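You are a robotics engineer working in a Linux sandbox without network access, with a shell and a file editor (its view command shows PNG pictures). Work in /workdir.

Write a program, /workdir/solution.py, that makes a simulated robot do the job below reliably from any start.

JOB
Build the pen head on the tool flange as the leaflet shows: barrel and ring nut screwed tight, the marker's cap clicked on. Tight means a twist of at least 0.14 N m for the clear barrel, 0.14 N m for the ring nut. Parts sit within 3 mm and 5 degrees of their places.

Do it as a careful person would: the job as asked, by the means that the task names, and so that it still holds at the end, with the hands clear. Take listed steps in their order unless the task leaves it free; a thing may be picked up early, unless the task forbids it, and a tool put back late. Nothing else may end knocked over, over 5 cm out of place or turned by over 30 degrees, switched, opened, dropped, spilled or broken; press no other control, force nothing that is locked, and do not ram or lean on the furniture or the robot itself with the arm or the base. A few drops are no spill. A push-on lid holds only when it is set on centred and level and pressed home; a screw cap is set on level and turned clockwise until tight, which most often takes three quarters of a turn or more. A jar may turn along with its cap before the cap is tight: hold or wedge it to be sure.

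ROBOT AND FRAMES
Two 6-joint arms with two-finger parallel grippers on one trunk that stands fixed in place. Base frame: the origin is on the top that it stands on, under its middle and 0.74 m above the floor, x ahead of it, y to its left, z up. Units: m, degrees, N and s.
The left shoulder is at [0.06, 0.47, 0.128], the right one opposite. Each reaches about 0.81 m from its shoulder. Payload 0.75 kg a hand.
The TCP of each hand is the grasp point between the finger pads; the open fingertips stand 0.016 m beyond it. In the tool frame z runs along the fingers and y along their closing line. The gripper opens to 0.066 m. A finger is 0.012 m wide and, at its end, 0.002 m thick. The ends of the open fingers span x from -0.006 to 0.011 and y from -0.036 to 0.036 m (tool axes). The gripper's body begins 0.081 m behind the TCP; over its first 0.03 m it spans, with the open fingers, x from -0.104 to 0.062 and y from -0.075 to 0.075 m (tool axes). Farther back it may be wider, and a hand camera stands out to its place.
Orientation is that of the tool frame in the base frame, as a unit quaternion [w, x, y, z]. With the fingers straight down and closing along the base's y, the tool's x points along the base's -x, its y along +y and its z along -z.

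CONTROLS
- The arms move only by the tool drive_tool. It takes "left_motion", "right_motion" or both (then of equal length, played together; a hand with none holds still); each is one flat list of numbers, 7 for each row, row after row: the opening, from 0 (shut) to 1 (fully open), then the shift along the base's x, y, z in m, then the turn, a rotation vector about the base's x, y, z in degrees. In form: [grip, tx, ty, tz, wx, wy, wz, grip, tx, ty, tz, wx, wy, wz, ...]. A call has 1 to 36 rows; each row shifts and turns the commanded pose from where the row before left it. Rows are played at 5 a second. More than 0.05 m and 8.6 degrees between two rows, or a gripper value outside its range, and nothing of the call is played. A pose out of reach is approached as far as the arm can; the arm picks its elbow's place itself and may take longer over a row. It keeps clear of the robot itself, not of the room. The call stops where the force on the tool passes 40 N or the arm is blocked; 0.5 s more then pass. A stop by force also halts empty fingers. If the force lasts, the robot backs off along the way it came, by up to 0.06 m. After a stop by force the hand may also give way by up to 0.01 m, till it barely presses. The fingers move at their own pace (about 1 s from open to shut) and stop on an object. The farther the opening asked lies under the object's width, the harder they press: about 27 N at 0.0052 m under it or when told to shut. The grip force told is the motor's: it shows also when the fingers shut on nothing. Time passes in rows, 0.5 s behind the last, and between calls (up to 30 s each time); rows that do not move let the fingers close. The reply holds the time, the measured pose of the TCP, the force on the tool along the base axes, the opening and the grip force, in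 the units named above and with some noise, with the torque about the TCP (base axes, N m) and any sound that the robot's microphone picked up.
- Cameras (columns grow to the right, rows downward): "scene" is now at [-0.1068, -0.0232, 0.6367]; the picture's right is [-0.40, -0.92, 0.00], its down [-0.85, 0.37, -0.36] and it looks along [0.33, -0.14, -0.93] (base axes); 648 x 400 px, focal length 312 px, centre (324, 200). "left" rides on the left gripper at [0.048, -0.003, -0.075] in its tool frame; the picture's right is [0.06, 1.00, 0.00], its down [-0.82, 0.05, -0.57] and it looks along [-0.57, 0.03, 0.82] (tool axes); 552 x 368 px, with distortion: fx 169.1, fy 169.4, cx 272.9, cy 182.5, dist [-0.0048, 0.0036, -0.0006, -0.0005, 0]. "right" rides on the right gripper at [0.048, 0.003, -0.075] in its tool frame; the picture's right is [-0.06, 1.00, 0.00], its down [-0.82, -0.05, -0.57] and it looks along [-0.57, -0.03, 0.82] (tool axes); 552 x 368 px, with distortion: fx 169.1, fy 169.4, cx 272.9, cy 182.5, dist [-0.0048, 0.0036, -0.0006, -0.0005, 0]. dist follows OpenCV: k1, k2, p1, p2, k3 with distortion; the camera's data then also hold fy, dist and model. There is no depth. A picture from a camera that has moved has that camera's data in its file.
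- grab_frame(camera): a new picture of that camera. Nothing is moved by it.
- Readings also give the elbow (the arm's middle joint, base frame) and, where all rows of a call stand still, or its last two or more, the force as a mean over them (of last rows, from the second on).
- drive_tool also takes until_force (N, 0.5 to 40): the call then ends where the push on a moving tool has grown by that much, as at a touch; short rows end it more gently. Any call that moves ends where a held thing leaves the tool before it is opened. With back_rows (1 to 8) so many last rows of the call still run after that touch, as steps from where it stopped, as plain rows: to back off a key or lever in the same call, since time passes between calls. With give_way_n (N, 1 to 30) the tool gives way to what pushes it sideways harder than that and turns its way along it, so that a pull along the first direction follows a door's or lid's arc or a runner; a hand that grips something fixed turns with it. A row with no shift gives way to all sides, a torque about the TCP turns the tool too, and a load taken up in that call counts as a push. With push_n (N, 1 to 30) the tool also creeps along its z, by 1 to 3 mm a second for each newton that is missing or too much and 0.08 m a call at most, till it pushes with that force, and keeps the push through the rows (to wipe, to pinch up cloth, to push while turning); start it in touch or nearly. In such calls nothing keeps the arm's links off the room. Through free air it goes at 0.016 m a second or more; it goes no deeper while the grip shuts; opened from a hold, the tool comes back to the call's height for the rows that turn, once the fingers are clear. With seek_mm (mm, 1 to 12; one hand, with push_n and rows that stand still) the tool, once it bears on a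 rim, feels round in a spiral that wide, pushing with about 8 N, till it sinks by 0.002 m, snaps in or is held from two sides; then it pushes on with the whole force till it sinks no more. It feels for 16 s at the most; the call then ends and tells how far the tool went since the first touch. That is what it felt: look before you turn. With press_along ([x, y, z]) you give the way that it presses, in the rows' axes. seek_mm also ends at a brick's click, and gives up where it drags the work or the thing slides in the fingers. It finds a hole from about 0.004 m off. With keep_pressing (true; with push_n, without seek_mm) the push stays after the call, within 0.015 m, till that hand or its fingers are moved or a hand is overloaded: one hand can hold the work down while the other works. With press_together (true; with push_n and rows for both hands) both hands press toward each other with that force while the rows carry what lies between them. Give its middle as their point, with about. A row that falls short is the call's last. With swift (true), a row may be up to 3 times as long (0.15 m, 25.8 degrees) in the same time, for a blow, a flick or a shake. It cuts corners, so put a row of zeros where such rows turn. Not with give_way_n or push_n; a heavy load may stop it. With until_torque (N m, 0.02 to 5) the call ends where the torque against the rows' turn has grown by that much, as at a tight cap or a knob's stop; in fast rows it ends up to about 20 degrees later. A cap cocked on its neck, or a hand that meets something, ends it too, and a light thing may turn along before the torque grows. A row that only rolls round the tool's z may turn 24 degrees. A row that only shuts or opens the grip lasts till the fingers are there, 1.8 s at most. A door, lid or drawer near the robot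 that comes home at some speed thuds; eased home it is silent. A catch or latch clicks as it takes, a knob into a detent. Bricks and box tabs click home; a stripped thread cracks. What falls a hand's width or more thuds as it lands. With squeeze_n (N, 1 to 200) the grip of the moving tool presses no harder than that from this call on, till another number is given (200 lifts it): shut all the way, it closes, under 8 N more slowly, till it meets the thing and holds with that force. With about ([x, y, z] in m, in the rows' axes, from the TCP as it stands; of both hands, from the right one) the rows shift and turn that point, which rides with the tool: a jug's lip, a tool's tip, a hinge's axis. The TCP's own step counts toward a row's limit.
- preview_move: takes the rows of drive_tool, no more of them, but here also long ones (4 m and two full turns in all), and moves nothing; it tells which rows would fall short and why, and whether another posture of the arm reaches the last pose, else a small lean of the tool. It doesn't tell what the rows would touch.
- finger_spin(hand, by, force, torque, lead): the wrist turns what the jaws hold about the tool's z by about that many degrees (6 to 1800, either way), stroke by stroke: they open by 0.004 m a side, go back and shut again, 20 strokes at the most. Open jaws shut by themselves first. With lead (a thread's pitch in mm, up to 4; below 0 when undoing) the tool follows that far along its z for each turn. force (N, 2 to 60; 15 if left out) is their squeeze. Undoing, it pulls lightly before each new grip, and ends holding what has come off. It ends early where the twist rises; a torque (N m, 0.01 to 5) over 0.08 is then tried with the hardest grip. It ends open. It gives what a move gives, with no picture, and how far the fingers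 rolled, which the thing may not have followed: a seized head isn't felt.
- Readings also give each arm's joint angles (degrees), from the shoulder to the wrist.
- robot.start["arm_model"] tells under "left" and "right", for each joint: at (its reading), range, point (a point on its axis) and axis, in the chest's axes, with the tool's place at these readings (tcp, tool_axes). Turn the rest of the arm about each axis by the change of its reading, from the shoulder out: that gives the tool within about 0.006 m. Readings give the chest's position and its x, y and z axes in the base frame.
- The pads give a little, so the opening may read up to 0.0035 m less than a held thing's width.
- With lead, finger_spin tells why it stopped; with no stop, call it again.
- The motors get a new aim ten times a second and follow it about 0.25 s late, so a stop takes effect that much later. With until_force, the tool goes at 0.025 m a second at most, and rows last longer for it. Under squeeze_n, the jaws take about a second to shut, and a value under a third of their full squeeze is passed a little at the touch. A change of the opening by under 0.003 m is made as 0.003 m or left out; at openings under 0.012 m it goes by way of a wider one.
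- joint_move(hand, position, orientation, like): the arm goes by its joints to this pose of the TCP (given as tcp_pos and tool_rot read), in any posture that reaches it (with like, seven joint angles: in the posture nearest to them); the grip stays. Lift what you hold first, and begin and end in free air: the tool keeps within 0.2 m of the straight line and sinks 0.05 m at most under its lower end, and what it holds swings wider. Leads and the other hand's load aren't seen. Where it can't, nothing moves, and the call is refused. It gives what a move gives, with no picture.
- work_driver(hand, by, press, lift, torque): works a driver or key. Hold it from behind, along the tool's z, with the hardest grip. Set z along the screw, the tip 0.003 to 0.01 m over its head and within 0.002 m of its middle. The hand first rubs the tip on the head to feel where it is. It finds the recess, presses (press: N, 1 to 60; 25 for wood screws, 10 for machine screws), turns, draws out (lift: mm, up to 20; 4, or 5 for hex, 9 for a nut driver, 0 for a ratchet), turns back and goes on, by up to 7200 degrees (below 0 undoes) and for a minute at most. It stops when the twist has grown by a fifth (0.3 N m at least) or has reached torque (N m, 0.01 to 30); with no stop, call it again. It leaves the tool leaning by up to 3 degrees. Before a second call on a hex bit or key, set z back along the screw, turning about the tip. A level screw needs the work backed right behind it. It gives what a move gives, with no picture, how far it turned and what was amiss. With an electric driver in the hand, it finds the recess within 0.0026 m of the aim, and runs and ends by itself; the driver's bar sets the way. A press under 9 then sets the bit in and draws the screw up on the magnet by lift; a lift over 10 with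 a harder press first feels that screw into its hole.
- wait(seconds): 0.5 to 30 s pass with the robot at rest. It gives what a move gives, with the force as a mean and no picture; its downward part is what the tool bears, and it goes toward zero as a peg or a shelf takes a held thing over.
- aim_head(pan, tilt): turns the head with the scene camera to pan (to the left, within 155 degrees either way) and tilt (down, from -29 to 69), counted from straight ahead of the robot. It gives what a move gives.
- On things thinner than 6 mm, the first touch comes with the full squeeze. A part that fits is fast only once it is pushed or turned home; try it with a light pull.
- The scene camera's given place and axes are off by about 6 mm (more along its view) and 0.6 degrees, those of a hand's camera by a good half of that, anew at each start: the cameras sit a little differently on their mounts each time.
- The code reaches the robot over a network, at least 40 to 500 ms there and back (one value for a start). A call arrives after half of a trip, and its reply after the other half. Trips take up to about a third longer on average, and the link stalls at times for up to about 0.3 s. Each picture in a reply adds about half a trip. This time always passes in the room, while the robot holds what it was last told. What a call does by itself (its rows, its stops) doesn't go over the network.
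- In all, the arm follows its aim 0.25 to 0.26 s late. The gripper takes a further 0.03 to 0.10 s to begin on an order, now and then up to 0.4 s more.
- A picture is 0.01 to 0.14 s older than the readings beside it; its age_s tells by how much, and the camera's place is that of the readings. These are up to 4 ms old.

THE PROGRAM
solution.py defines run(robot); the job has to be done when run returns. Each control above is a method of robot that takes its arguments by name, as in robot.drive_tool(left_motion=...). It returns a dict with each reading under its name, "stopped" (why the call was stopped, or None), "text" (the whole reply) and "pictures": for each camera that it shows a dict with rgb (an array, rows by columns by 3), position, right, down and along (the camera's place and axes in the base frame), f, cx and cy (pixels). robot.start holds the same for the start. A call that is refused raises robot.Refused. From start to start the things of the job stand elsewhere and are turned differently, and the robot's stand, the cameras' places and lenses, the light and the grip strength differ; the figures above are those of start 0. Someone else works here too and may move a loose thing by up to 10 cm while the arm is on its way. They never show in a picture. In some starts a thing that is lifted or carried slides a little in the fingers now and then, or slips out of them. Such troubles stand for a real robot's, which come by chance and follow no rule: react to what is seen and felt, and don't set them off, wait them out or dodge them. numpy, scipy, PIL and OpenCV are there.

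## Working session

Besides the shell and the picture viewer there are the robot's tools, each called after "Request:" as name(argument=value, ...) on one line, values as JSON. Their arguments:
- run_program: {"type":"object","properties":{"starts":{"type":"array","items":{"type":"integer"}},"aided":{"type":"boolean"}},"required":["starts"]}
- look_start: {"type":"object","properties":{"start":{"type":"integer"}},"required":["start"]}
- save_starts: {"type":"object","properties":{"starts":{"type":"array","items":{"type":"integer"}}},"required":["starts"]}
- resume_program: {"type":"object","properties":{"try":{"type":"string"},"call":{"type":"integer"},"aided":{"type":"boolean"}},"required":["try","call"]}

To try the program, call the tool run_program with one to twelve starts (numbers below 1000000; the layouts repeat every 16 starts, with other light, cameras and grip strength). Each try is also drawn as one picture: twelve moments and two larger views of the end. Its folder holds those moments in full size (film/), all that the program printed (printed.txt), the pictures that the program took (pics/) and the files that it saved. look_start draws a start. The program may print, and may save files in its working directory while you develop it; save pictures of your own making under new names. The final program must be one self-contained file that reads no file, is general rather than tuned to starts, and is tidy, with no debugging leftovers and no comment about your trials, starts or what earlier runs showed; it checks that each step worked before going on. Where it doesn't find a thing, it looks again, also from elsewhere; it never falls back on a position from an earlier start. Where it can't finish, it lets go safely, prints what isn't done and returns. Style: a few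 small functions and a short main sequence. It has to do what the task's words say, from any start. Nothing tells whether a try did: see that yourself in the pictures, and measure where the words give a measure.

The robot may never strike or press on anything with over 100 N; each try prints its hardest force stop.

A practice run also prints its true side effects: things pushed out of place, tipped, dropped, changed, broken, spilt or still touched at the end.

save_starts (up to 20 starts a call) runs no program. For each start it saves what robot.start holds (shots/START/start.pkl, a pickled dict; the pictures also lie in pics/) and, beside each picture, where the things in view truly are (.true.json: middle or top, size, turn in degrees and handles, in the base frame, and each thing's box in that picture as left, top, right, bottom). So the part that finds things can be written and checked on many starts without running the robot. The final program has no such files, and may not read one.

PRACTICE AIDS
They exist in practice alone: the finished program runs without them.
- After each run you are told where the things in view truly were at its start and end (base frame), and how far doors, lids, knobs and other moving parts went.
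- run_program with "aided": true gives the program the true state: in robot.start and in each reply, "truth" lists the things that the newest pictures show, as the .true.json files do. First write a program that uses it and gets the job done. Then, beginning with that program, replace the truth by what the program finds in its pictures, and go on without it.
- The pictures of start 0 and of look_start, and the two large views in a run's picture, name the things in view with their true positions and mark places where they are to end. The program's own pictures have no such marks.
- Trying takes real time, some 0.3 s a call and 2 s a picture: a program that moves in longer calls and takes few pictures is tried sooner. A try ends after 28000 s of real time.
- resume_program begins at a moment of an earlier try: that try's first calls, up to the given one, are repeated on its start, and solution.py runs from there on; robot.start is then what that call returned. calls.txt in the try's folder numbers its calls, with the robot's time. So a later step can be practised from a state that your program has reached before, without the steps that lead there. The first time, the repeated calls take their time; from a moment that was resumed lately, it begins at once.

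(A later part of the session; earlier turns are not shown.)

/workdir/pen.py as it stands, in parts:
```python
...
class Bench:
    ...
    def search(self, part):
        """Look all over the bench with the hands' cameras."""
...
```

```bash
cd /workdir && cat src/f_bench.py src/d_zparts.py; cat dbg.py; cat tmp/solution_dev.py tmp/solution_nom.py
```

```text
# ---------------------------------------------------------------- the bench

def fill(xs, ys, zs, pitch=15):
    """Points throughout a box whose ranges are given in mm."""
    return np.array(list(itertools.product(*[np.linspace(a, b, int((b - a) / pitch) + 2) for a, b in (xs, ys, zs)]))) * MM


# A way to go about a task: how well it is liked, the arm, the poses that it passes and the opening that it needs.
Plan = collections.namedtuple('Plan', 'liking arm poses width', defaults=[None])
LIKELY = 0.3  # the least score at which a part counts as seen

# The flange, the stand with its parts and the leaflet, each with the region (middle in m, spans in mm) searched for it.
FULL_STAND = sum((placed(part.solids, SLOTS[part.name]) for part in make_parts() if part.name in SLOTS), STAND)
FIXTURES = [(FLANGE, (0.14, 0, 0), (100, 160, 0)), (FULL_STAND, (0.14, -0.2, 0), (100, 120, 0)),
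            (LEAFLET, (0.25, 0, 0), (90, 150, 0))]
PALM_POINTS = np.vstack([fill(*np.c_[solid.corners.min(0), solid.corners.max(0)] / MM) for solid in PALM])
PALM_POINTS = PALM_POINTS[(PALM_POINTS[:, 2] > -0.14) | (np.hypot(*PALM_POINTS[:, :2].T) < 0.043)]


def finger_points(width):
    ends = np.array([solid.corners.reshape(3, 4, 3) for solid in fingers(width)])
    return np.vstack([np.linspace(ends[:, k], ends[:, k + 1], count).reshape(-1, 3) for k, count in ((0, 12), (1, 4))])


def distance(points, bodies):
    """How far each point is at least from all of these bodies."""
    nearest = np.full(len(points), np.inf)
    for body in bodies:
        local = apply(inverse(body.pose), points)
        for solid in body.solids:
            nearest = np.minimum(nearest, (local @ solid.faces[:, :3].T + solid.faces[:, 3]).max(1))
    return nearest


def raised(pose, height):
    return moved(pose, UP * max(height - pose[2, 3], 0))


class Bench:
    """The two arms and what is known to be around them."""

    def __init__(self, robot):
        self.robot = robot
        self.arms = left, right = Arm(robot, 'left'), Arm(robot, 'right')
        left.twin, right.twin = right, left
        self.parts = {part.name: part for part in make_parts()}
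        self.fixtures = [Body(TRUNK + WALL, frame())]
        self.flange, self.head_mount = None, frame()
        self.built, self.racked, self.overviews = [], [], []

    def holder(self, part):
        return next((arm for arm in self.arms if arm.load is part), None)

    def is_over_flange(self, part):
        return apart(part.place, self.flange.place) < 0.015

    def hand(self, arm, pose=None):
        return Body(PALM + fingers(arm.width), arm.pose if pose is None else pose)

    def things(self, *without):
        for arm in self.arms:
            if arm.load:
                arm.load.pose = arm.pose @ arm.hold
        return [body for body in self.fixtures + [part for part in self.parts.values() if part.known] if body not in without]

    def overview(self):
        picture = self.robot.grab_frame(camera='scene')['pictures']['scene']
        return View(picture, camera_pose(picture) @ self.head_mount)

    def room(self, arm, poses, bodies, width=None, floor=-1.0):
        """The least room left around the hand and its load at these poses; the palm needs more than the fingers."""
        near = finger_points(arm.width if width is None else width)
        if arm.load:
            near = np.vstack([near, apply(arm.hold, arm.load.corners[::4])])
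        counts = len(near), len(PALM_POINTS), 10
        needs, floors = np.repeat([0, 8 * MM, 45 * MM], counts), np.repeat([floor, max(floor, 0), 0], counts)
        clouds = [np.vstack([apply(pose, np.vstack([near, PALM_POINTS])), arm.forearm(pose)]) for pose in poses]
        return min((np.minimum(distance(cloud, bodies), cloud[:, 2] - floors) - needs).min() for cloud in clouds)

    def routes(self, arm, goal):
        """Routes to a pose that keep clear of everything: the wide ones, shortest first, then the narrow ones."""
        start, bodies = arm.pose, self.things(arm.load) + [self.hand(arm.twin)]
        enough = min(25 * MM, self.room(arm, [start, goal], bodies, floor=0.02) - 2 * MM)
        routes, narrow = [[goal]], []
        for height in (0.1, 0.14, 0.19, 0.23, 0.27)[0 if arm.load else 1:]:  # a load is carried low, in case it falls
            up, over = raised(start, height), raised(goal, height)
            hub = hand_pose([0.15, arm.side * 0.25, max(up[2, 3], over[2, 3])], arm.side * 90 * DEG)
            routes += [[up, over, goal], [up, hub, over, goal], [moved(start, UP * 0.04), hub, moved(goal, UP * 0.04), goal]]
        for route in routes:
            postures = [arm.q, *map(arm.posture, route)]
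            if all(q is not None for q in postures):
                poses = [pose for a, b in pairs(postures) for pose in arm.way(a + arm.offsets, b + arm.offsets, 0.02)]
                room = self.room(arm, poses, bodies, floor=0.02)
                if room >= enough:
                    yield route
                elif room >= 0:
                    narrow.append((room, route))
        yield from (route for _, route in ranked(narrow))

    def try_travel(self, arm, goal, *then):
        """Go to a pose if the robot allows a route to it and on through further poses; returns whether it did."""
        routes = itertools.islice(self.routes(arm, goal), 6 if arm.load else 3)
        route = next((route for route in routes if arm.may(*route)), None)
        if route is None or then and not arm.may(*route, *then):
            return False
        for pose in route:
            arm.trail.append(pose)
            if np.abs(pose_gap(pose, arm.pose)).max() > 5 * MM:
                if arm.move(pose)['stopped'] or np.linalg.norm(pose[:3, 3] - arm.pose[:3, 3]) > 0.03:
                    raise Trouble(f'the {arm.name} hand was stopped on its way')
        return True

    def begin(self, task, plans, bodies, floor=-1.0):
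        """Go to the start of the best plan that can be carried out, and return it. Lack of room for the hand, opened
        to the plan's width, a wound-up wrist and mishaps are taken off a plan's liking, which is in metres."""
        queue = sorted((-plan.liking, False, index) for index, plan in enumerate(plans))
        while queue:
            cost, rated, index = heapq.heappop(queue)
            _, arm, poses, width = plans[index]
            if rated and width and arm.grip != min(width / FULL_OPENING, 1):
                arm.open_to(width)
            if rated and self.try_travel(arm, *poses):
                return plans[index]
            if not rated and all(map(arm.can, poses)):
                room = self.room(arm, poses, bodies, width, floor)
                if room > -2 * MM:
                    cost += max(15 * MM - room, 0) + 1.5 * MM * abs(arm.posture(poses[0])[5])
                    heapq.heappush(queue, (cost + 0.015 * arm.mishaps_at(poses[-1]), True, index))
        raise Trouble(f'no room to {task}')

    def park(self, *arms):
        """Bring hands out of the way; one that has no free route first goes back the way that it came."""
        for arm in arms:
            while np.linalg.norm(arm.home[:3, 3] - arm.pose[:3, 3]) > 0.03 and not self.try_travel(arm, arm.home):
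                if not arm.trail:
                    raise Trouble(f'no free way for the {arm.name} hand')
                arm.move(arm.trail.pop(), stride=15 * MM)
            arm.trail = []

    def find_fixtures(self):
        """A picture of the head's, and the fixtures in it; while one of them is missing, the head turns and looks again."""
        for pan in (None, 0, -25, 25):
            if pan is not None:
                self.robot.aim_head(pan=pan, tilt=64)
            view, found = self.overview(), []
            for solids, middle, spans in FIXTURES:
                found.append(find_fixture(view, solids, middle, spans, found + self.fixtures))
            if min(body.support for body in found) > 0.3:
                return view, found
        raise Trouble('the flange, the stand or the leaflet is not in sight')

    def survey(self):
        """Find the fixtures, and calibrate the arms and the head's camera on them."""
        for arm in self.arms:
            arm.move(raised(moved(arm.pose, [-0.03, (arm.shoulder[1] - arm.pose[1, 3]) / 4, 0]), 0.28))
        self.park(*self.arms)
        view, (self.flange, stand, leaflet) = self.find_fixtures()
        given, seen_at = view.pose, self.flange.place
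        calibrate(self.arms, self.flange)
        for body in (stand, leaflet):
            body.believe(moved(body.pose, self.flange.place - seen_at), (10, 10, 0), (0, 0, 3))
        view.believe(moved(given, self.flange.place - seen_at), 10, 0.7)
        fit([view], [self.flange, stand, leaflet], self.fixtures, reaches=(6, 5, 4, 3, 2, 1.5))
        self.head_mount = inverse(given) @ view.pose
        self.fixtures += [self.flange, Body(STAND, stand.pose), leaflet]
        for name, slot in SLOTS.items():
            self.parts[name].pose, self.parts[name].known = frame(pos=apply(stand.pose, np.array(slot) * MM)), True
            self.racked.append(self.parts[name])

    def note_mishap(self, part):
        """Remember how things stood when a step failed, so that the next try goes about it otherwise."""
        for arm in self.arms:
            arm.mishaps.append(arm.pose)
        if part.known or self.is_over_flange(part):
            part.mishaps.append(part.pose)
        part.is_upset = True

    def may_be_at(self, part, place):
        """A part that has been taken up can only be back where it was, out of the head's sight, or where the head's
        picture has changed."""
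        first, last = self.overviews[0], self.overviews[-1]
        pixels = last.project(place + lattice((6, 6, 0), 2))
        hidden = first_hit(last, pixels, self.things(part)).astype(bool) | ~last.inside(pixels)
        change = np.linalg.norm(sample(last.image - first.image, pixels[None]), axis=-1)
        return not part.taken_at or apart(place, part.taken_at[0]) < 0.03 or hidden.mean() > 0.7 or change.mean() > 10

    def find(self, view, part):
        """Look for a loose part in a picture; places where it could not be picked up count for less."""
        found = ranked((score * 0.75 ** len(part.mishaps_near(pose)), pose) for score, pose in spot(view, part, self.things(part))
                       if self.may_be_at(part, apply(pose, UP * part.mark)))
        part.known = bool(found) and found[0][0] > LIKELY
        if part.known:
            part.pose = found[0][1]
        return part.known

    def take_stock(self):
        """See with the head where the loose parts are."""
        self.park(*self.arms)
        self.overviews[1:] = [self.overview()]  # the first is kept
        loose = [part for part in self.parts.values() if part not in self.built + self.racked]
        for part in sorted(loose, key=lambda part: -part.radius):
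            self.find(self.overviews[-1], part)

    def search(self, part):
        """Look all over the bench with the hands' cameras."""
        for arm in self.arms:
            self.park(arm.twin)
            for x, aside, yaw in ((0.0, 0.25, 180), (0.2, 0.28, 135), (0.12, 0.1, 90), (0.0, 0.15, 90)):
                pose = hand_pose([x, arm.side * aside, 0.24], arm.side * yaw * DEG)
                if self.try_travel(arm, pose) and self.find(arm.look(), part):
                    return self.park(arm)
        part.mishaps = []
        raise Trouble(f'the {part.name} is nowhere to be seen')


# ---------------------------------------------------------------- finding things

class Part(Body):
    """A loose round part; its origin is the middle of its lower end. Sizes are given in mm.

    colour, mark: its most telling material and how far up that is. waist: how thick it is where it is held.
    pinch: how far up the fingertips go. gates: the heights at which its lower end passes over or into something
    on its way down. rest: the height at which it then stops. seat: its height once it is screwed or pressed home.
    slopes: the degrees by which its axis may rise when it lies on its side."""

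    def __init__(self, name, solids, colour, mark, waist, pinch, gates, rest, seat=None, slopes=(0,)):
        super().__init__(solids, frame())
        self.name, self.colour, self.gates, self.slopes = name, colour, np.array(gates) * MM, np.array(slopes) * DEG
        self.mark, self.waist, self.pinch, self.rest, self.seat = np.array([mark, waist, pinch, rest, seat or rest]) * MM
        self.corners = np.vstack([solid.corners for solid in solids])
        self.length, self.radius = self.corners[:, 2].max(), self.corners[:, 1].max()
        self.patch = max(np.ptp(solid.corners, axis=0).max() for solid in solids if solid.material == colour) * 0.4
        self.is_long, self.is_faint = self.length > 0.09, colour == 'steel'
        self.known, self.is_set_in, self.is_upset = False, False, False
        self.mishaps, self.taken_at = [], []
        self.laid = np.zeros(3)  # the way that it pointed when it was last laid down

    @property
    def ends(self):
        return np.array([self.place, self.at(self.length)])

    def is_endwise(self, hand):
        """Whether the fingers of a hand at this pose close on its two ends."""
        return abs(hand[:3, 1] @ self.axis) > 0.7

    def width_in(self, hand):
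        return self.length if self.is_endwise(hand) else self.waist

    def mishaps_near(self, pose):
        """The poses, with the mark where this one has it, in which it seemed to rest when it could not be picked up."""
        return [other for other in self.mishaps if apart(apply(pose, UP * self.mark), apply(other, UP * self.mark)) < 0.025]

    def objections(self, pose):
        """How much speaks against its resting so: picking it up so has failed, or it was laid down the other way round."""
        return sum(pose[:3, 2] @ other[:3, 2] > 0.9 for other in self.mishaps_near(pose)) + (pose[:3, 2] @ self.laid < -0.5)

    def lowest(self, pose):
        return apply(pose, self.corners)[:, 2].min()

    def rests(self):
        """The poses in which it may rest on the bench, with its mark over the origin."""
        yaws = np.arange(0, 360, 6 if self.is_long else 15) * DEG
        lying = [heading(yaw) + np.tan(slope) * UP for yaw in yaws for slope in self.slopes]
        poses = [frame(), frame(turn([np.pi, 0, 0]))] + [along((0, 0, 0), axis) for axis in lying]
        return [moved(pose, -pose[:3, 2] * self.mark * [1, 1, 0] - UP * self.lowest(pose)) for pose in poses]


def make_parts():
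    """The parts, in the order of the leaflet."""
    return [
        Part('spring', [rod('steel', 8.1, 0, 24)],
             'steel', mark=12, waist=16.5, pinch=12, gates=[52], rest=32),
        Part('plunger', [lathe('brass', (9.6, 0), (10.4, 1), (10.4, 24)), rod('hole', 7.2, 24, 24.1)],
             'brass', mark=12, waist=21, pinch=12, gates=[56], rest=56),
        Part('barrel', [rod('black', 18, 0, 16), rod('clear', 12.5, 16, 88), rod('brass', 15, 88, 100)],
< truncated lines 278-321 >
...s, pose), lattice((span, span, 0), 1)
    outline = Outline(view, body, [body, *others], through=())
    if len(outline.points) < 6:
        return 0.0, pose
    scores = outline.match(shifts)
    return scores.max(), moved(pose, shifts[scores.argmax()])


def spot(view, part, others):
    """Where and how the part may be resting on the bench or on something flat: (score, pose) pairs, best first."""
    found = []
    for pixel in patches(view, part, others):
        under = first_hit(view, pixel[None], others)[0]
        floor = 0 if under is None or under.corners[:, 2].max() > 0.041 else under.corners[:, 2].max()
        poses = [moved(rest, view.on_level(pixel, floor + apply(rest, UP * part.mark)[2]) * [1, 1, 0] + UP * floor)
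                 for rest in part.rests()]
        spans = [12 if part.is_long and pose[2, 2] > 0.9 else 4 for pose in poses]
        found.append(ranked(rate(view, part, pose, others, span) for pose, span in zip(poses, spans))[0])
    return ranked(found)


def crossing(views, points):
    """Where the rays from each view through its own point come nearest to one another, and how near."""
    across = [np.eye(3) - np.outer(ray, ray) for ray in unit([point - view.place for view, point in zip(views, points)])]
    middle = np.linalg.solve(sum(across), sum(plane @ point for plane, point in zip(across, points)))
    return middle, 2 * np.linalg.norm(across[0] @ (middle - points[0]))


def identify(views, part, others):
    """How a part rests, be it on or against something, from pictures taken from two sides: a score and a pose."""
    def rated(pose):
        scores, poses = zip(*[rate(view, part, pose, others, 6) for view in views])
        mark, gap = crossing(views, [apply(each, UP * part.mark) for each in poses])
        pose = moved(pose, mark - apply(pose, UP * part.mark))
        astray = max(gap - 3 * MM, 0) + max(-part.lowest(pose) - 3 * MM, 0)
        return np.mean(scores) - 20 * astray - 0.15 * part.objections(pose), pose

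    def pointing(mark, axis):
        return rated(along(mark - unit(axis) * part.mark, axis))

    seen = [[view.on_level(pixel, 0) for pixel in patches(view, part, others)] for view in views]
    crossings = [crossing(views, points) for points in itertools.product(*seen)]
    marks = ranked((-apart(mark, part.at(part.mark)) - 3 * gap, mark) for mark, gap in crossings if gap < 15 * MM)
    if not marks:
        return rated(part.pose)
    free = ranked(pointing(marks[0][1], heading(2.4 * k) + UP * np.tan(np.arcsin(k / 80))) for k in range(-79, 80))
    for step in (8 * DEG, 4 * DEG):
        free = ranked(pointing(apply(pose, UP * part.mark), pose[:3, :3] @ (x, y, 1)) for _, pose in free[:4]
                      for x, y in itertools.product((-step, 0, step), repeat=2))
    flat = [rated(moved(rest, apply(free[0][1], UP * part.mark) * [1, 1, 0])) for rest in part.rests()]
    flat = [(score + 0.16, moved(pose, -UP * part.lowest(pose))) for score, pose in flat if part.lowest(pose) < 5 * MM]
    return ranked([free[0], rated(part.pose), *flat])[0]
import sys; sys.path[:0]=['/workdir','/workdir/tmp']
import pen, pickle, numpy as np, cv2, glob
from pen import *
from mont import mont
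np.set_printoptions(suppress=True,linewidth=200,precision=2)
def last(pat='*'): return sorted(glob.glob('/workdir/runs/'+pat))[-1]
def draw(v,pts=(),box=None,size=450,text=''):
    pts=[p for p in pts if len(p)]
    if box is None:
        allp=np.vstack(pts); lo,hi=allp.min(0),allp.max(0); c=(lo+hi)/2; h=(hi-lo).max()/2*1.15+6
    else: c=np.array(box[:2]); h=box[2]
    s=size/(2*h); M=np.array([[s,0,size/2-c[0]*s],[0,s,size/2-c[1]*s]])
    im=cv2.warpAffine(np.ascontiguousarray(np.clip(v.image,0,255).astype(np.uint8)[:,:,::-1]),M,(size,size),flags=cv2.INTER_CUBIC)
    cols=[(0,0,255),(0,255,0),(255,255,0),(255,0,255),(0,255,255),(255,0,0)]
    for k,p in enumerate(pts):
        for q in (p-c)*s+size/2:
            if np.all(np.abs(q)<1e4): cv2.circle(im,(int(q[0]*8),int(q[1]*8)),8,cols[k%len(cols)],-1,cv2.LINE_AA,3)
    cv2.putText(im,text,(3,14),0,0.45,(0,255,255),1)
    return im
def show(v,bodies,others=(),**k):
    return draw(v,[v.project(o.world) for o in outlines([v],bodies,[*bodies,*others])],**k)
class Rec:
    """records every picture with the state of the arms"""
    def __init__(s,robot): s.robot=robot; s.start=robot.start; s.Refused=robot.Refused; s.pics=[]; s.calls=[]; s.truth=robot.start.get('truth'); s.arms=[]; s.tag=''
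    def __getattr__(s,n):
        f=getattr(s.robot,n)
        def g(**k):
            r=f(**k); s.calls.append((n,{a:b for a,b in k.items()},{a:b for a,b in r.items() if a not in('pictures',)},s.tag))
            if r.get('truth'): s.truth=r['truth']
            if n=='grab_frame': s.pics.append(dict(call=len(s.calls),cam=k['camera'],pic=r['pictures'][k['camera']],truth=r.get('truth'),tag=s.tag,arms={a.name:dict(pose=a.pose,mount=a.mount,width=a.width,q=a.q) for a in s.arms}))
            return r
        return g
    def save(s,**extra): pickle.dump(dict(pics=s.pics,calls=s.calls,start=s.start,**extra),open('log.pkl','wb'))
class FakeArm:
    def __init__(s,d): s.__dict__.update(d)
def view_of(p):
    if p['cam']=='scene': return View(p['pic'],camera_pose(p['pic']))
    a=FakeArm(p['arms'][p['cam']]); return View(p['pic'],a.pose@a.mount,a)
def truth_of(t,name):
    t=t['things'] if isinstance(t,dict) else t
    for x in t or []:
        if name in x['name']: return x

import os, time, traceback, copy
class Dev:
    """hooks pen's functions to log what they do"""
    def __init__(s,robot,overlays=True):
        s.rec=Rec(robot); s.f=open('out.txt','w'); s.n=0; s.base=0; s.depth=[]; os.makedirs('ov',exist_ok=True); s.bench=None; s.fits=[]
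        fit0=pen.fit
        def fit(views,bodies,others=(),**k):
            named=[b for b in bodies if hasattr(b,'name')]
            if named: before=([ (v.pose,v.prior,v.doubt) for v in views],[(getattr(b,'name',None),b.pose,b.prior,b.doubt) for b in bodies])
            seen=fit0(views,bodies,others,**k)
            if named and overlays:
                s.n+=1; ims=[]
                for v in views:
                    c=np.vstack([v.project(apply(b.pose,b.corners)) for b in named]); c=np.clip(c,0,[552,368]); lo,hi=c.min(0),c.max(0)
                    O=[o for o in seen if o.view is v]; px=[v.project(o.world) for o in O]; ok=[o.trust*(np.abs(o.misses())<0.8)>0.5 for o in O]
                    good=np.vstack([p[k] for p,k in zip(px,ok)]+[np.zeros((0,2))]); bad=np.vstack([p[~k] for p,k in zip(px,ok)]+[np.full((1,2),-999.)])
                    im=draw(v,[bad,good],box=(*(lo+hi)/2,(hi-lo).max()*0.6+10),size=300)[::-1,::-1].copy()
                    cv2.putText(im,f'{s.n} {s.depth[-1] if s.depth else ""} {named[0].name}',(3,14),0,0.45,(0,255,255),1); ims.append(im)
                cv2.imwrite(f'ov/{s.n:03d}.png',np.hstack(ims))
                s.log(f'  fit{s.n}',*[f'{b.name} s{b.support:.2f} {s.rel(b)}{s.true(b)}' for b in named],*[f'flange s{b.support:.2f}' for b in bodies if b not in named])
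                if 0: s.fits.append(dict(n=s.n,pics=list(range(len(s.rec.pics)-len(views),len(s.rec.pics))),before=before,after=[b.pose for b in bodies],views=[v.pose for v in views],others=[(b.solids if not hasattr(b,'name') else b.name,b.pose) for b in others],step=s.depth[-1:] ))
            return seen
        pen.fit=fit
    def rel(s,b):
        o=s.bench.flange.place
        return f'{((b.place-o)*1000).round(1)} ax{(np.degrees(b.axis[:2])).round(1)}'
    def true(s,b):
        t=truth_of(s.rec.truth,'ink' if b.name=='marker' else b.name)
        if not t: return ''
        m=truth_of(s.start_truth,'ink'); o=np.array([0.1173,m['centre'][1]+0.17,0])
        return f' T{((np.array(t["centre"])-o-b.axis*b.length/2)*1000).round(1)} t{t["tilt"]}'
    def log(s,*a): print(f'[{s.base+len(s.rec.calls)}]',*a,file=s.f,flush=True)
    def trace(s,*names):
        for n in names:
            owner=pen
            if '.' in n: c,n=n.split('.'); owner=getattr(pen,c)
            def wrap(f,n):
                def g(*a,**k):
                    s.depth.append(n); s.rec.tag=n; s.log(n,*[getattr(x,'name','') for x in a])
                    try: return f(*a,**k)
                    except pen.Trouble as e: s.log('  TROUBLE in',n,':',e); raise
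                    finally: s.depth.pop()
                return g
            setattr(owner,n,wrap(getattr(owner,n),n))
    def new(s):
        s.start_truth=s.rec.start.get('truth'); s.bench=Bench(s.rec); s.rec.arms=s.bench.arms; return s.bench
    def mark(s,name):
        open(f'ck_{name}.pkl','wb').write(freeze(s.bench,s.base+len(s.rec.calls),s.start_truth)); s.log('MARK',name)
    def attach(s,b):
        b.robot=s.rec; s.bench=b; s.rec.arms=b.arms
        for a in b.arms: a.robot=s.rec
    def resume(s,run,name):
        if isinstance(name,int):
            L=pickle.load(open(last(run)+'/log.pkl','rb')); sn=next(x for x in L['snaps'] if x['call']==name); b=pickle.loads(sn['state'])[0]; s.base=name; s.start_truth=L['start_truth']
        else: b,(s.base,s.start_truth)=pickle.load(open(f'{last(run)}/ck_{name}.pkl','rb'))
        s.attach(b)
        for a in b.arms: a.__dict__.setdefault('mishaps',[])
        for p in pen.make_parts():
            q=b.parts[p.name]; q.__dict__.update({k:v for k,v in p.__dict__.items() if k not in('pose','prior','known','doubt','mishaps','is_set_in','is_upset')}); [q.__dict__.setdefault(k,v) for k,v in dict(is_set_in=False,is_upset=False,mishaps=[]).items()]
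        return b
    def run(s,go):
        try: go(s)
        except Exception: s.log(traceback.format_exc())
        finally: s.rec.save(fits=s.fits)
    def shot(s,*cams):
        for c in cams: s.rec.grab_frame(camera=c)
        s.log('truth',*[f"{t['name'].split()[-1]}{t['centre']}t{t['tilt']}y{t['yaw']}" for t in s.rec.truth if 'leaf' not in t['name']])
def heard(r):
    return str(r.get('heard',''))+' '+str(r['stopped'] or '')
def freeze(b,*args):
    rob=b.robot; reps=[a.reply for a in b.arms]; b.robot=None; ov=getattr(b,'overviews',[]); b.overviews=ov[:1] if args and isinstance(args[0],int) else []
    for a in b.arms: a.robot=None; a.reply={k:v for k,v in a.reply.items() if k not in('pictures','text','truth','arm_model')}
    try: return pickle.dumps((b,args))
    finally:
        b.robot=rob; b.overviews=ov
        for a,r in zip(b.arms,reps): a.robot=rob; a.reply=r
def full(robot,resume=None,then=None,drops=()):
    """runs pen.run with logging"""
    d=Dev(robot); d.snaps=[]; t0=time.time()
    d.trace(*[n for n in 'pick hand_over set_in pass_gate screw click rise back_off locate Bench.search Bench.survey put_down inspect'.split() if '.' in n or hasattr(pen,n)])
    def snap(n):
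        f=getattr(pen,n)
        def g(b,*a,**k):
            rec=dict(fn=n,state=freeze(b,*a),kw=k,pic=len(d.rec.pics),call=d.base+len(d.rec.calls),fit=d.n+1); d.snaps.append(rec); d.depth.append(n)
            try: return f(b,*a,**k)
            finally: d.depth.pop()
        setattr(pen,n,g)
    for n in('measure','refine','measure_offered','examine'): snap(n)
    def after(owner,n,msg):
        f=getattr(owner,n)
        def g(*a,**k):
            c=len(d.rec.calls); r=f(*a,**k); m=msg(r,len(d.rec.calls)-c,*a)
            if m: d.log('   ',n,m)
            return r
        setattr(owner,n,g)
    def gap(a,g): return (pose_gap(g,a.pose)[:3]*1000).round(1)
    after(pen,'glide',lambda r,c,a,g,*x:f'{r} n{c} gap{gap(a,g)} f{a.reply[a.name+"_force"]}'+(f' foot {(a.pose@a.hold)[2,3]*1000:.1f}' if a.load else ''))
    after(pen.Arm,'settle',lambda r,c,a,g,*x:f'{r} n{c} gap{gap(a,g)} {np.degrees(np.linalg.norm(pose_gap(g,a.pose)[3:])):.1f}')
    after(pen,'twist',lambda r,c,a,p,ang:f'{ang/DEG:.0f} got {r/DEG:.1f} m{a.torque} w{a.width} {"STOP" if a.reply["stopped"] else ""}' if ang>0 else '')
    after(pen,'close_on',lambda r,c,a,p,*x:f'{a.name} w{a.width} F{a.reply[a.name+"_gripper_force"]}')
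    after(pen,'tighten',lambda r,c,*a:f'{r:.2f}')
    after(pen,'push_until_snap',lambda r,c,*a:f'{r} n{c}')
    after(pen,'is_on_flange',lambda r,c,*a:f'{r}')
    def hp(p): return f'{(p[:3,3]*1000).round()} yaw{np.degrees(np.arctan2(-p[0,1],p[1,1]))+180:.0f} pitch{np.degrees(np.arcsin(p[2,0]))*-1:.0f}'
    after(pen.Bench,'begin',lambda r,c,b,t,*a:f'{t}: {r.arm.name} n{c} {hp(r.poses[-1])}')
    after(pen.Bench,'try_travel',lambda r,c,b,a,*x:f'{a.load.name} route '+' '.join(str((p[:3,3]*1000).round().astype(int)) for p in a.trail[-4:]) if r and a.load else '')
    drive0=pen.Arm.drive
    pending=list(drops); rng=np.random.default_rng(int(os.getcwd().split('start')[-1].split('_')[0])+int(os.path.basename(os.getcwd())[:3])*1000)
    def drive(a,steps,**k):
        if a.load and a.load.name in pending and len(steps)>=5 and not k and np.abs(np.array(steps)[:,:3]).max()>0.01 and rng.random()<0.55:
            pending.remove(a.load.name); n=int(rng.integers(1,len(steps)-1)); drive0(a,steps[:n]); d.log('    DROP',a.load.name,hp(a.pose))
            a.grip=min(1,(a.width+0.02)/0.066); a.robot.drive_tool(**a.motion(np.zeros((2,6)))); a.grip=0
            return drive0(a,np.zeros((6,6)))
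        r=drive0(a,steps,**k)
        if 'seek_mm' in k: d.log('    SEEK',d.rel(Body([],a.pose@a.hold)),r['stopped'] and r['stopped'][30:70])
        elif 'out of reach' in r['text']: d.log('    STALL',a.name,hp(a.pose))
        return r
    pen.Arm.drive=drive
    after(pen,'sight_flange',lambda r,c,v,f,s:'' if r else f'FAILED {f.support:.2f}')
    after(pen.Arm,'drive',lambda r,c,a,*x:f'{a.name} EVENT {heard(r)}' if heard(r).strip() and 'torque grew' not in heard(r) else '')
    after(pen.Bench,'find',lambda r,c,b,v,p:f'{p.name} {d.rel(p)}{d.true(p)}' if r else f'{p.name} NOT FOUND')
    after(pen,'examine',lambda r,c,b,p:f'{p.name} n{c} {d.rel(p)} z{p.axis[2]:.2f}{d.true(p)}')
    after(pen,'identify',lambda r,c,*a:f'{r[0]:.2f}')
    add0=pen.add
    def add(b,p):
        d.mark('pre_'+p.name+('' if not os.path.exists(f'ck_pre_{p.name}.pkl') else f'_{d.base+len(d.rec.calls)}')); return add0(b,p)
    pen.add=add
    pen.print=lambda *a:(d.log('PRINT',*a),'Setback' in a[0] or print(*a))
    B=pen.Bench.__init__
    def init(s,r): B(s,r); d.bench=s; d.rec.arms=s.arms; d.start_truth=d.rec.start.get('truth')
    pen.Bench.__init__=init
    try:
        if resume:
            b=d.resume(*resume)
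            if then: then(d,b)
            else:
                pen.build(b); pen.clear_hands(b)
        elif then: b=pen.Bench(d.rec); b.survey(); then(d,b)
        else: pen.run(d.rec)
        d.log('END',f'real {time.time()-t0:.0f}s cpu {time.process_time():.0f}s')
    except Exception: d.log('CRASH',traceback.format_exc())
    finally: d.rec.save(snaps=d.snaps,start_truth=d.start_truth)
import sys; sys.path[:0]=['/workdir','/workdir/tmp']
import dbg
def run(robot): dbg.full(robot, drops='spring plunger barrel marker bush nut cap'.split())
import sys; sys.path[:0]=['/workdir','/workdir/tmp']
import dbg
def run(robot): dbg.full(robot)
```

```bash
cd /workdir && sed -n 58,85p src/d_zparts.py; grep -n "def slide" -A16 src/d_vision.py; grep -n "def lattice" -A6 src/*.py; ls runs/063_start855/ck* runs/063_start858/ck*; awk -F'[][]' '$2>=205 && $2<=345' runs/063_start855/out.txt | cut -c1-170 | head -70
```

```text
        Part('spring', [rod('steel', 8.1, 0, 24)],
             'steel', mark=12, waist=16.5, pinch=12, gates=[52], rest=32),
        Part('plunger', [lathe('brass', (9.6, 0), (10.4, 1), (10.4, 24)), rod('hole', 7.2, 24, 24.1)],
             'brass', mark=12, waist=21, pinch=12, gates=[56], rest=56),
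        Part('barrel', [rod('black', 18, 0, 16), rod('clear', 12.5, 16, 88), rod('brass', 15, 88, 100)],
             'brass', mark=94, waist=30, pinch=82, gates=[80, 33], rest=26.5, seat=22, slopes=[-2]),
        Part('marker', [lathe('black', (5, 0), (6.2, 15.4)), rod(None, 6.3, 15.4, 19.6), rod('teal', 6.3, 19.6, 58.7),
                        rod(None, 6.3, 58.7, 62.6), lathe('black', (6.3, 62.6), (6.3, 90), (5.4, 105), (2.8, 119.5)),
                        lathe('purple', (2.3, 119.5), (1.8, 124), (0.7, 128))],
             'teal', mark=39, waist=13, pinch=72, gates=[122, 80], rest=62),
        Part('bush', [rod('white', 11, 0, 8), rod('white', 14.5, 8, 16), rod('hole', 7.3, 16, 16.1), rod('hole', 7.3, -0.1, 0)],
             'white', mark=14, waist=29, pinch=10.5, gates=[190, 122], rest=114, slopes=[0, 25]),
        Part('nut', [rod('orange', 20.1, 0, 20), rod('hole', 9.2, 20, 20.1), rod('hole', 15.5, -0.1, 0)],
             'orange', mark=16, waist=40, pinch=9, gates=[190, 130], rest=119, seat=114.5),
        Part('cap', [lathe('purple', (7.4, 0), (7, 43), (5.8, 46)), block('purple', (6, 9.4), (-2, 2), (7, 42)),
                     rod('hole', 6, -0.1, 0)],
             'purple', mark=23, waist=15, pinch=24, gates=[190], rest=157, seat=156),
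    ]


def find_fixture(view, solids, middle, spans, others):
    """Something that stands on the bench nearly square to the robot."""
    tries = [Body(solids, frame(turn(UP * yaw * DEG), middle)) for yaw in (0, -4, 4)]
    for body in tries:
        slide([view], body, others, spans, 3)
        fit([view], [body.believe(body.pose, (10, 10, 0), (0, 0, 5))], others)
    return max(tries, key=lambda body: body.support)

214:def slide(views, body, others, spans, step):
215-    """Shift a body to where its outline meets the strongest edges; spans and step in mm, along the base's axes."""
216-    grid, seen = lattice(spans, step), outlines(views, [body], [body, *others])
217-    if seen:
218-        body.pose = moved(body.pose, grid[np.argmax(sum(outline.response(grid) for outline in seen))])
219-
220-
221-def fit(views, bodies, others=(), reaches=(4, 3, 2, 1.5, 1.5)):
222-    """Adjust cameras and bodies, each within its doubt, until outlines lie on edges. Each body gets its support:
223-    the share of its outline that does."""
224-    movers = [*views, *bodies]
225-    slot = {mover: slice(6 * i, 6 * i + 6) for i, mover in enumerate(movers)}
226-    for reach in reaches:
227-        seen = outlines(views, bodies, [*bodies, *others])
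228-        for outline in seen:
229-            outline.find_edges(reach)
230-        for _ in range(3):
src/d_vision.py:210:def lattice(spans, step):
src/d_vision.py-211-    return np.array(list(itertools.product(*[np.arange(-(s // step), s // step + 1) * step for s in spans]))) * MM
src/d_vision.py-212-
src/d_vision.py-213-
src/d_vision.py-214-def slide(views, body, others, spans, step):
src/d_vision.py-215-    """Shift a body to where its outline meets the strongest edges; spans and step in mm, along the base's axes."""
src/d_vision.py-216-    grid, seen = lattice(spans, step), outlines(views, [body], [body, *others])
runs/063_start855/ck_pre_barrel.pkl
runs/063_start855/ck_pre_barrel_205.pkl
runs/063_start855/ck_pre_barrel_319.pkl
runs/063_start855/ck_pre_barrel_335.pkl
runs/063_start855/ck_pre_barrel_352.pkl
runs/063_start855/ck_pre_barrel_369.pkl
runs/063_start855/ck_pre_barrel_394.pkl
runs/063_start855/ck_pre_barrel_410.pkl
runs/063_start855/ck_pre_barrel_427.pkl
runs/063_start855/ck_pre_barrel_443.pkl
runs/063_start855/ck_pre_barrel_461.pkl
runs/063_start855/ck_pre_barrel_477.pkl
runs/063_start855/ck_pre_barrel_493.pkl
runs/063_start855/ck_pre_barrel_515.pkl
runs/063_start855/ck_pre_barrel_538.pkl
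runs/063_start855/ck_pre_barrel_556.pkl
runs/063_start855/ck_pre_barrel_572.pkl
runs/063_start855/ck_pre_barrel_588.pkl
runs/063_start855/ck_pre_barrel_607.pkl
runs/063_start855/ck_pre_barrel_623.pkl
runs/063_start855/ck_pre_barrel_640.pkl
runs/063_start855/ck_pre_barrel_658.pkl
runs/063_start855/ck_pre_barrel_674.pkl
runs/063_start855/ck_pre_barrel_737.pkl
runs/063_start855/ck_pre_barrel_765.pkl
runs/063_start855/ck_pre_barrel_788.pkl
runs/063_start855/ck_pre_barrel_804.pkl
runs/063_start855/ck_pre_barrel_824.pkl
runs/063_start855/ck_pre_barrel_841.pkl
runs/063_start855/ck_pre_barrel_859.pkl
runs/063_start855/ck_pre_plunger.pkl
runs/063_start855/ck_pre_spring.pkl
runs/063_start858/ck_pre_barrel.pkl
runs/063_start858/ck_pre_marker.pkl
runs/063_start858/ck_pre_marker_363.pkl
runs/063_start858/ck_pre_marker_376.pkl
runs/063_start858/ck_pre_marker_492.pkl
runs/063_start858/ck_pre_marker_506.pkl
runs/063_start858/ck_pre_marker_520.pkl
runs/063_start858/ck_pre_marker_532.pkl
runs/063_start858/ck_pre_marker_545.pkl
runs/063_start858/ck_pre_marker_558.pkl
runs/063_start858/ck_pre_marker_572.pkl
runs/063_start858/ck_pre_marker_588.pkl
runs/063_start858/ck_pre_marker_601.pkl
runs/063_start858/ck_pre_marker_615.pkl
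runs/063_start858/ck_pre_marker_629.pkl
runs/063_start858/ck_pre_marker_643.pkl
runs/063_start858/ck_pre_marker_656.pkl
runs/063_start858/ck_pre_marker_670.pkl
runs/063_start858/ck_pre_marker_684.pkl
runs/063_start858/ck_pre_marker_697.pkl
runs/063_start858/ck_pre_marker_710.pkl
runs/063_start858/ck_pre_marker_723.pkl
runs/063_start858/ck_pre_marker_736.pkl
runs/063_start858/ck_pre_marker_749.pkl
runs/063_start858/ck_pre_marker_762.pkl
runs/063_start858/ck_pre_marker_776.pkl
runs/063_start858/ck_pre_marker_789.pkl
runs/063_start858/ck_pre_marker_802.pkl
runs/063_start858/ck_pre_marker_815.pkl
runs/063_start858/ck_pre_marker_826.pkl
runs/063_start858/ck_pre_plunger.pkl
runs/063_start858/ck_pre_plunger_124.pkl
runs/063_start858/ck_pre_spring.pkl
[205]     glide True n0 gap[0. 0. 0.] f[-0.6, 0.0, 0.8]
[205] MARK pre_barrel_205
[205] locate  barrel
[206]     find nut [-115.2  -96.1    0.1] ax[0. 0.] T[-114.3  -95.    -0.1] t0
[206]     find barrel [68.3 30.9 18.5] ax[  6.  -56.9] T[67.5 30.7 18.7] t92
[206]     find bush [47.8 81.9  0.1] ax[0. 0.] T[46.7 81.  -0.1] t0
[209]     begin look at the barrel: left n3 [201.  25. 146.] yaw90 pitch25
[212]     begin look at the barrel: left n2 [121. -45. 146.] yaw180 pitch25
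[215]     identify 0.95
[215]     examine barrel n9 [65.4 31.1 18.5] ax[  6.  -56.9] z-0.03 T[67.5 30.7 18.7] t92
[215] pick  barrel
[219]     begin take the barrel: right n4 [193. -48.  27.] yaw276 pitch-0
[220]   fit17 barrel s0.75 [66.5 28.7 18.4] ax[  6.4 -56.7] T[67.1 30.5 21.1] t92
[223]     begin take the barrel: right n3 [194. -52.  24.] yaw276 pitch10
[225]     settle True n2 gap[ 0.2  0.6 -1.8] 0.3
[226]   fit18 barrel s0.70 [66.2 27.5 18.3] ax[  6.6 -56.8] T[66.9 30.6 20. ] t92
[228]     settle True n2 gap[-0.8  0.1  0.4] 0.1
[234]     glide True n6 gap[ 0.7 -0.6 -0.7] f[-0.2, 0.2, 1.3]
[235]     settle True n1 gap[0.1 0.3 0.7] 0.1
[236]     close_on right w0.0287 F33.0
[241]     glide True n5 gap[ 0.4 -0.8 -1. ] f[0.1, 0.2, -2.8] foot 65.3
[241] hand_over  right
[245]     try_travel barrel route [194 -52  85] [194 -52 140] [142  59 210] [142  59 210]
[245]     begin hand the barrel over: right n4 [142.  59. 210.] yaw112 pitch-38
[249]     begin hand the barrel over: left n4 [119.  98. 231.] yaw107 pitch38
[250]     settle True n1 gap[ 0.3 -0.7 -1.4] 0.5
[252]   fit19 barrel s0.83 [ 44.2  75.3 163.2] ax[-27.6  31.3] T[ 42.8  74.7 164.8] t45
[252]   fit20 barrel s0.81 [ 43.   72.7 164.5] ax[-26.9  31.5] T[ 42.2  74.5 164.5] t45
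[254]     settle True n2 gap[-0.   0.4  2.6] 0.3
[256]   fit21 barrel s0.81 [ 43.9  75.  163.4] ax[-27.6  31.4] T[ 42.8  74.6 164.8] t45
[256]   fit22 barrel s0.80 [ 42.7  72.9 163.9] ax[-26.9  31.4] T[ 42.2  74.6 164.4] t45
[258]     settle True n2 gap[-0.3  1.  -0.5] 0.5
[262]     settle True n3 gap[ 0.3 -0.7  0.6] 0.3
[263]     close_on left w0.0293 F32.9
[267] set_in  left
[270]     try_travel barrel route [ 94 125 265] [123 -32 193]
[270]     begin set the barrel in: left n3 [123. -32. 120.] yaw160 pitch-0
[273]     begin watch: right n3 [ 122. -161.  185.] yaw270 pitch35
[275]   fit23 barrel s0.69 [-1.5  1.2 95.2] ax[-1.4 -0.6] T[-2.1 -0.5 96. ] t2 flange s0.87
[275]   fit24 barrel s0.73 [-1.9  1.4 94.7] ax[-0.6 -1.1] T[-2.8 -0.1 96. ] t2 flange s0.88
[275]   fit25 plunger s0.74 [-2. -3. 56.] ax[-0. -0.] T[-2.3 -3.  56. ] t0
[275] pass_gate  left  
[276]     glide True n1 gap[1.2 0.8 0.3] f[0.5, -8.2, 1.9] foot 84.7
[284]     settle False n8 gap[-0.  -0.5  0.9] 0.2
[286]   fit26 barrel s0.77 [ 0.1  0.6 82.3] ax[ 0.1 -0.2] T[-0.4 -0.8 84. ] t1 flange s0.88
[286]   fit27 barrel s0.79 [-0.1  0.7 81.9] ax[ 0.8 -0.5] T[-1.  -0.6 84. ] t1 flange s0.87
[290]     glide False n4 gap[  0.8  -1.  -11.7] f[-0.4, 5.7, 1.4] foot 77.7
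[291]     SEEK [ -7.7 -13.1  62.1] ax[1.8 1.4] it sank and bears again, or is held from
[291]     drive left EVENT  stopped in row 3 (left hand): it sank and bears again, or is held from two sides; the commanded pose is now the measured one
[293]     settle True n2 gap[-0.6 -1.1  0.5] 0.3
[293] pass_gate  left  
[297]     glide False n4 gap[  0.5   1.2 -16.1] f[-0.9, 4.5, 5.3] foot 54.1
[305]     settle False n8 gap[-3.2 -1.4 -0.4] 0.4
[307]   fit28 barrel s0.21 [-2.3  4.3 36.5] ax[-0.3 -0.1] T[-2.1  1.1 63. ] t6 flange s0.92
[307]   fit29 barrel s0.28 [-4.1  2.9 37.3] ax[-0.8  0.6] T[-1.6  0.4 63. ] t6 flange s0.93
[307]   TROUBLE in pass_gate : the barrel sits askew in the fingers
[307]   TROUBLE in set_in : the barrel sits askew in the fingers
[307] PRINT Setback: the barrel sits askew in the fingers.
[307] back_off 
[319]     glide True n8 gap[ 0.5  0.6 -0. ] f[-1.0, 9.0, -4.5] foot 151.0
[319] MARK pre_barrel_319
[319] set_in  left
[322]     try_travel barrel route [ 94 125 265] [123 -32 193] [132 -33 194]
[322]     begin set the barrel in: left n3 [132. -33. 121.] yaw180 pitch-0
[324]     begin watch: right n2 [ 122. -141.  185.] yaw270 pitch35
[326]   fit30 barrel s0.17 [-2.3 -1.9 91. ] ax[ 0.  -0.8] T[  0.7  -3.3 111. ] t6 flange s0.91
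[326]   fit31 barrel s0.24 [-1.7 -2.1 92.4] ax[-1.1 -0.5] T[  1.7  -3.6 111. ] t6 flange s0.92
[326]   TROUBLE in set_in : the barrel sits askew in the fingers
[326] PRINT Setback: the barrel sits askew in the fingers.
[326] back_off 
```

```bash
cd /workdir && awk -F'[][]' '$2>=363 && $2<=560' runs/063_start858/out.txt | cut -c1-170 | head -80
```

```text
[363]     glide True n7 gap[ 0.4 -0.6  0.5] f[-0.9, -2.2, -3.5] foot 159.4
[363] MARK pre_marker_363
[363] set_in  right
[366]     try_travel marker route [ 149 -200  179] [ 148 -199  180] [122 -30 227] [122 -30 227]
[366]     begin set the marker in: right n3 [122. -30. 152.] yaw180 pitch1
[368]     begin watch: left n2 [119.  80. 227.] yaw90 pitch35
[370]   fit28 marker s0.19 [  6.6   2.4 139.3] ax[-0.9  1.3] T[  8.7 -11.4 108. ] t11 flange s0.96
[370]   fit29 marker s0.19 [  6.4   2.8 139.5] ax[-0.7  1. ] T[  8.4 -11.1 108. ] t11 flange s0.96
[370]   TROUBLE in set_in : the marker sits askew in the fingers
[370] PRINT Setback: the marker sits askew in the fingers.
[370] back_off 
[376]     glide True n2 gap[ 0.9 -0.9 -0.8] f[-0.8, -7.1, -3.8] foot 163.6
[376] MARK pre_marker_376
[376] set_in  right
[379]     try_travel marker route [ 148 -199  180] [122 -30 227] [122 -30 227] [122 -34 224]
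[379]     begin set the marker in: right n3 [122. -34. 149.] yaw210 pitch1
[381]     begin watch: left n2 [ 74.  48. 227.] yaw120 pitch35
[383]   fit30 marker s0.32 [ -6.1  12.3 145.7] ax[-0.1 -2.5] T[  4.8  -4.2 122.1] t8 flange s0.98
[383]   fit31 marker s0.28 [ -5.9  13.2 145.4] ax[ 0.7 -6.6] T[  4.    0.4 122.4] t8 flange s0.98
[383] pass_gate  right  
[387]     drive right EVENT  stopped in row 2 (right hand): the force on the tool passed its limit at 40 N (the readings are from after the stop); the commanded pose is n
[388]     glide False n5 gap[ -4.6   2.4 -17.4] f[-1.2, -5.6, -3.9] foot 144.5
[393]     drive right EVENT  stopped in row 2 (right hand): the force on the tool passed its limit at 42 N (the readings are from after the stop); the commanded pose is n
[396]     settle False n8 gap[-0.3  0.1 -9.1] 1.4
[398]   fit32 marker s0.44 [ -1.7   5.  133.3] ax[-0.5 -1.3] T[  8.2  -8.5 122. ] t1 flange s0.97
[398]   fit33 marker s0.48 [ -1.6   5.9 133.4] ax[ 0.8 -4.3] T[  6.8  -5.2 122.2] t1 flange s0.98
[401]     drive right EVENT  stopped in row 2 (right hand): the force on the tool passed its limit at 41 N (the readings are from after the stop); the commanded pose is n
[406]     settle False n8 gap[ 0.9 -0.  -6.9] 1.0
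[408]   fit34 marker s0.36 [ -1.2   3.9 133.2] ax[-0.2 -1. ] T[  8.9 -11.9 122. ] t2 flange s0.97
[408]   fit35 marker s0.52 [ -1.2   4.8 133.2] ax[ 1.4 -5.1] T[  7.1  -7.3 122.3] t2 flange s0.97
[412]     drive right EVENT  stopped in row 2 (right hand): the force on the tool passed its limit at 46 N (the readings are from after the stop); the commanded pose is n
[416]     settle False n8 gap[ 2.  -0.4 -6. ] 1.1
[418]   fit36 marker s0.49 [ -1.4   2.7 132.6] ax[ 0.1 -1.1] T[  6.6  -9.8 122. ] t2 flange s0.97
[418]   fit37 marker s0.53 [ -0.4   2.2 132.9] ax[-1.1 -1.1] T[  7.9  -9.8 122. ] t2 flange s0.98
[421]     glide False n3 gap[  0.4   1.2 -24.5] f[-2.9, 0.0, 21.1] foot 132.5
[422]     SEEK [ 15.4 -27.7 110.4] ax[-1.8 11.4] None
[426]     settle False n4 gap[-1.6  0.3  1.1] 0.6
[426] pass_gate  right  
[429]     glide True n3 gap[-1.1  0.7 -1.5] f[2.7, 1.6, 4.2] foot 86.4
[436]     settle True n7 gap[-0.4 -0.2 -0.6] 0.5
[438]   fit38 marker s0.36 [ 1.6 -0.  83. ] ax[-0.2  0.4] T[ 11.9 -14.5  74. ] t9 flange s0.98
[438]   fit39 marker s0.40 [ 2.8  3.5 83.7] ax[-1.4 -1.9] T[ 13.3 -11.9  74.1] t9 flange s0.98
[446]     settle False n8 gap[ 1.4  0.2 -0.1] 0.5
[448]   fit40 marker s0.27 [ 1.1  0.8 84.2] ax[-0.2  0.2] T[ 12.  -14.2  75. ] t11 flange s0.98
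[448]   fit41 marker s0.41 [ 3.1  3.8 84.7] ax[-2.4 -2.2] T[ 14.4 -11.5  75.1] t11 flange s0.98
[456]     settle False n8 gap[0.1 0.1 0.9] 0.4
[458]   fit42 marker s0.31 [-1.2 -1.2 81.3] ax[0.3 0.3] T[ 10.3 -14.3  74. ] t10 flange s0.98
[458]   fit43 marker s0.32 [-1.9  3.  79.3] ax[ 0.5 -2.2] T[ 10.1 -11.5  74.1] t10 flange s0.99
[461]     glide False n3 gap[ -0.5   0.3 -22.4] f[2.6, -7.2, -2.1] foot 80.5
[462]     SEEK [10.9 -3.4 35.7] ax[-0.2  2.4]  it sank and bears again, or is held fro
[462]     drive right EVENT  stopped in row 3 (right hand): it sank and bears again, or is held from two sides; the commanded pose is now the measured one
[466]     settle False n4 gap[-7.7  1.9  0.3] 1.0
[472]     glide True n6 gap[ 38.5 -10.    1.4] f[-0.5, -4.3, -2.7] foot 84.4
[480]     settle False n8 gap[ 0.4  1.4 -0.2] 0.5
[482]   fit44 marker s0.16 [ 2.5  3.1 82.1] ax[-0.1  0.3] T[31.8 -1.3 85. ] t46 flange s0.97
[482]   fit45 marker s0.22 [-0.5  3.6 80.1] ax[2.2 1.5] T[29.3 -2.7 85.1] t46 flange s0.98
[482]   TROUBLE in pass_gate : the marker sits askew in the fingers
[482]   TROUBLE in set_in : the marker sits askew in the fingers
[482] PRINT Setback: the marker sits askew in the fingers.
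[482] back_off 
[492]     glide True n6 gap[-0.7 -0.2  0.2] f[0.7, 1.1, -1.3] foot 145.0
[492] MARK pre_marker_492
[492] set_in  right
[495]     try_travel marker route [122 -30 227] [122 -30 227] [122 -34 224] [111 -46 242]
[495]     begin set the marker in: right n3 [111. -46. 167.] yaw180 pitch-0
[497]     begin watch: left n2 [148.  76. 227.] yaw75 pitch35
[499]   fit46 marker s0.16 [  6.3  -2.  141.3] ax[-1.6  0.1] T[ 26.5 -19.1 147. ] t50 flange s0.92
[499]   fit47 marker s0.14 [  6.6  -1.5 140.3] ax[-2.7 -3.3] T[ 27.7 -15.3 147.2] t50 flange s0.92
[499]   TROUBLE in set_in : the marker sits askew in the fingers
[499] PRINT Setback: the marker sits askew in the fingers.
[499] back_off 
[506]     glide True n3 gap[-0.1 -0.  -1.1] f[-0.5, -4.2, -2.0] foot 147.4
[506] MARK pre_marker_506
[506] set_in  right
[509]     try_travel marker route [122 -30 227] [122 -34 224] [111 -46 242] [116 -46 241]
[509]     begin set the marker in: right n3 [116. -46. 166.] yaw210 pitch-0
[511]     begin watch: left n2 [ 91.  76. 227.] yaw105 pitch35
[513]   fit48 marker s0.23 [ -7.3  -0.8 133.8] ax[0.5 0.9] T[ 22.2  -3.  137. ] t47 flange s0.98
[513]   fit49 marker s0.17 [ -7.8  -1.2 134.1] ax[3.1 0.3] T[ 19.3  -2.3 137.1] t47 flange s0.98
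[513]   TROUBLE in set_in : the marker sits askew in the fingers
```

```bash
cd /workdir && cat > tmp/plg.py <<'E'
import re,glob,numpy as np
rows=[]
for f in sorted(glob.glob('runs/0[4-6]*/out.txt')):
    L=open(f).read().split('\n'); lastp=None
    for i,l in enumerate(L):
        m=re.search(r'fit\d+ plunger s([\d.]+) \[(.*?)\] ax\[.*?\] T\[(.*?)\]',l)
        if not m: continue
        a=np.array(m[2].split(),float); t=np.array(m[3].split(),float)
        if 'flange' in l: lastp=(a,t)
        elif i and 'barrel' in L[i-1] and lastp is not None:
            seek=any('SEEK' in x for x in L[i:i+12])
            rows.append((f[5:-8],*a[:2],*t[:2],*lastp[0][:2],*lastp[1][:2],seek))
R=np.array([r[1:] for r in rows],float)
print(len(R))
n=lambda x:np.percentile(np.linalg.norm(x,axis=1),[50,90,97,100]).round(1)
print('true off',n(R[:,2:4])); print('check err',n(R[:,0:2]-R[:,2:4])); print('inspect err vs later truth',n(R[:,4:6]-R[:,2:4])); print('mean err',(R[:,0:2]-R[:,2:4]).mean(0), 'mean true',R[:,2:4].mean(0))
for r in rows:
    if np.hypot(r[3],r[4])>2.2 or r[-1] or np.hypot(r[1]-r[3],r[2]-r[4])>1.5: print(r[0],np.array(r[1:-1]),r[-1])
E
python3 tmp/plg.py
```

```text
62
true off [1.  1.9 2.2 3.8]
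check err [0.8 1.5 1.9 2.2]
inspect err vs later truth [0.8 1.3 1.5 3.2]
mean err [0.07096774 0.15967742] mean true [ 0.10322581 -0.46774194]
044_start221 [ 0.1 -2.1  0.7 -0.   0.8  0.5  1.4 -0.1] False
045_start224 [-0.9 -2.6 -1.3 -2.  -0.7 -1.4 -0.7 -2. ] False
045_start227 [0.9 1.  0.7 1.  0.5 0.3 1.  1.1] True
045_start230 [ 1.2 -2.7  1.7 -1.   1.3 -1.1  2.  -1.4] False
045_start231 [0.8 2.9 0.7 1.  1.6 0.  1.6 0.8] False
046_start416 [ 0.9 -0.5  0.7 -2.   1.  -1.4  1.4 -2.1] False
047_start416 [ 0.5 -1.4 -0.3  0.   0.7  0.3  0.5 -0.1] False
060_start793 [-0.6  1.9 -0.3  0.   0.4  0.5  0.2 -0.3] False
063_start855 [-2.  -3.  -2.3 -3.  -0.5 -0.3 -0.8 -0.1] True
```

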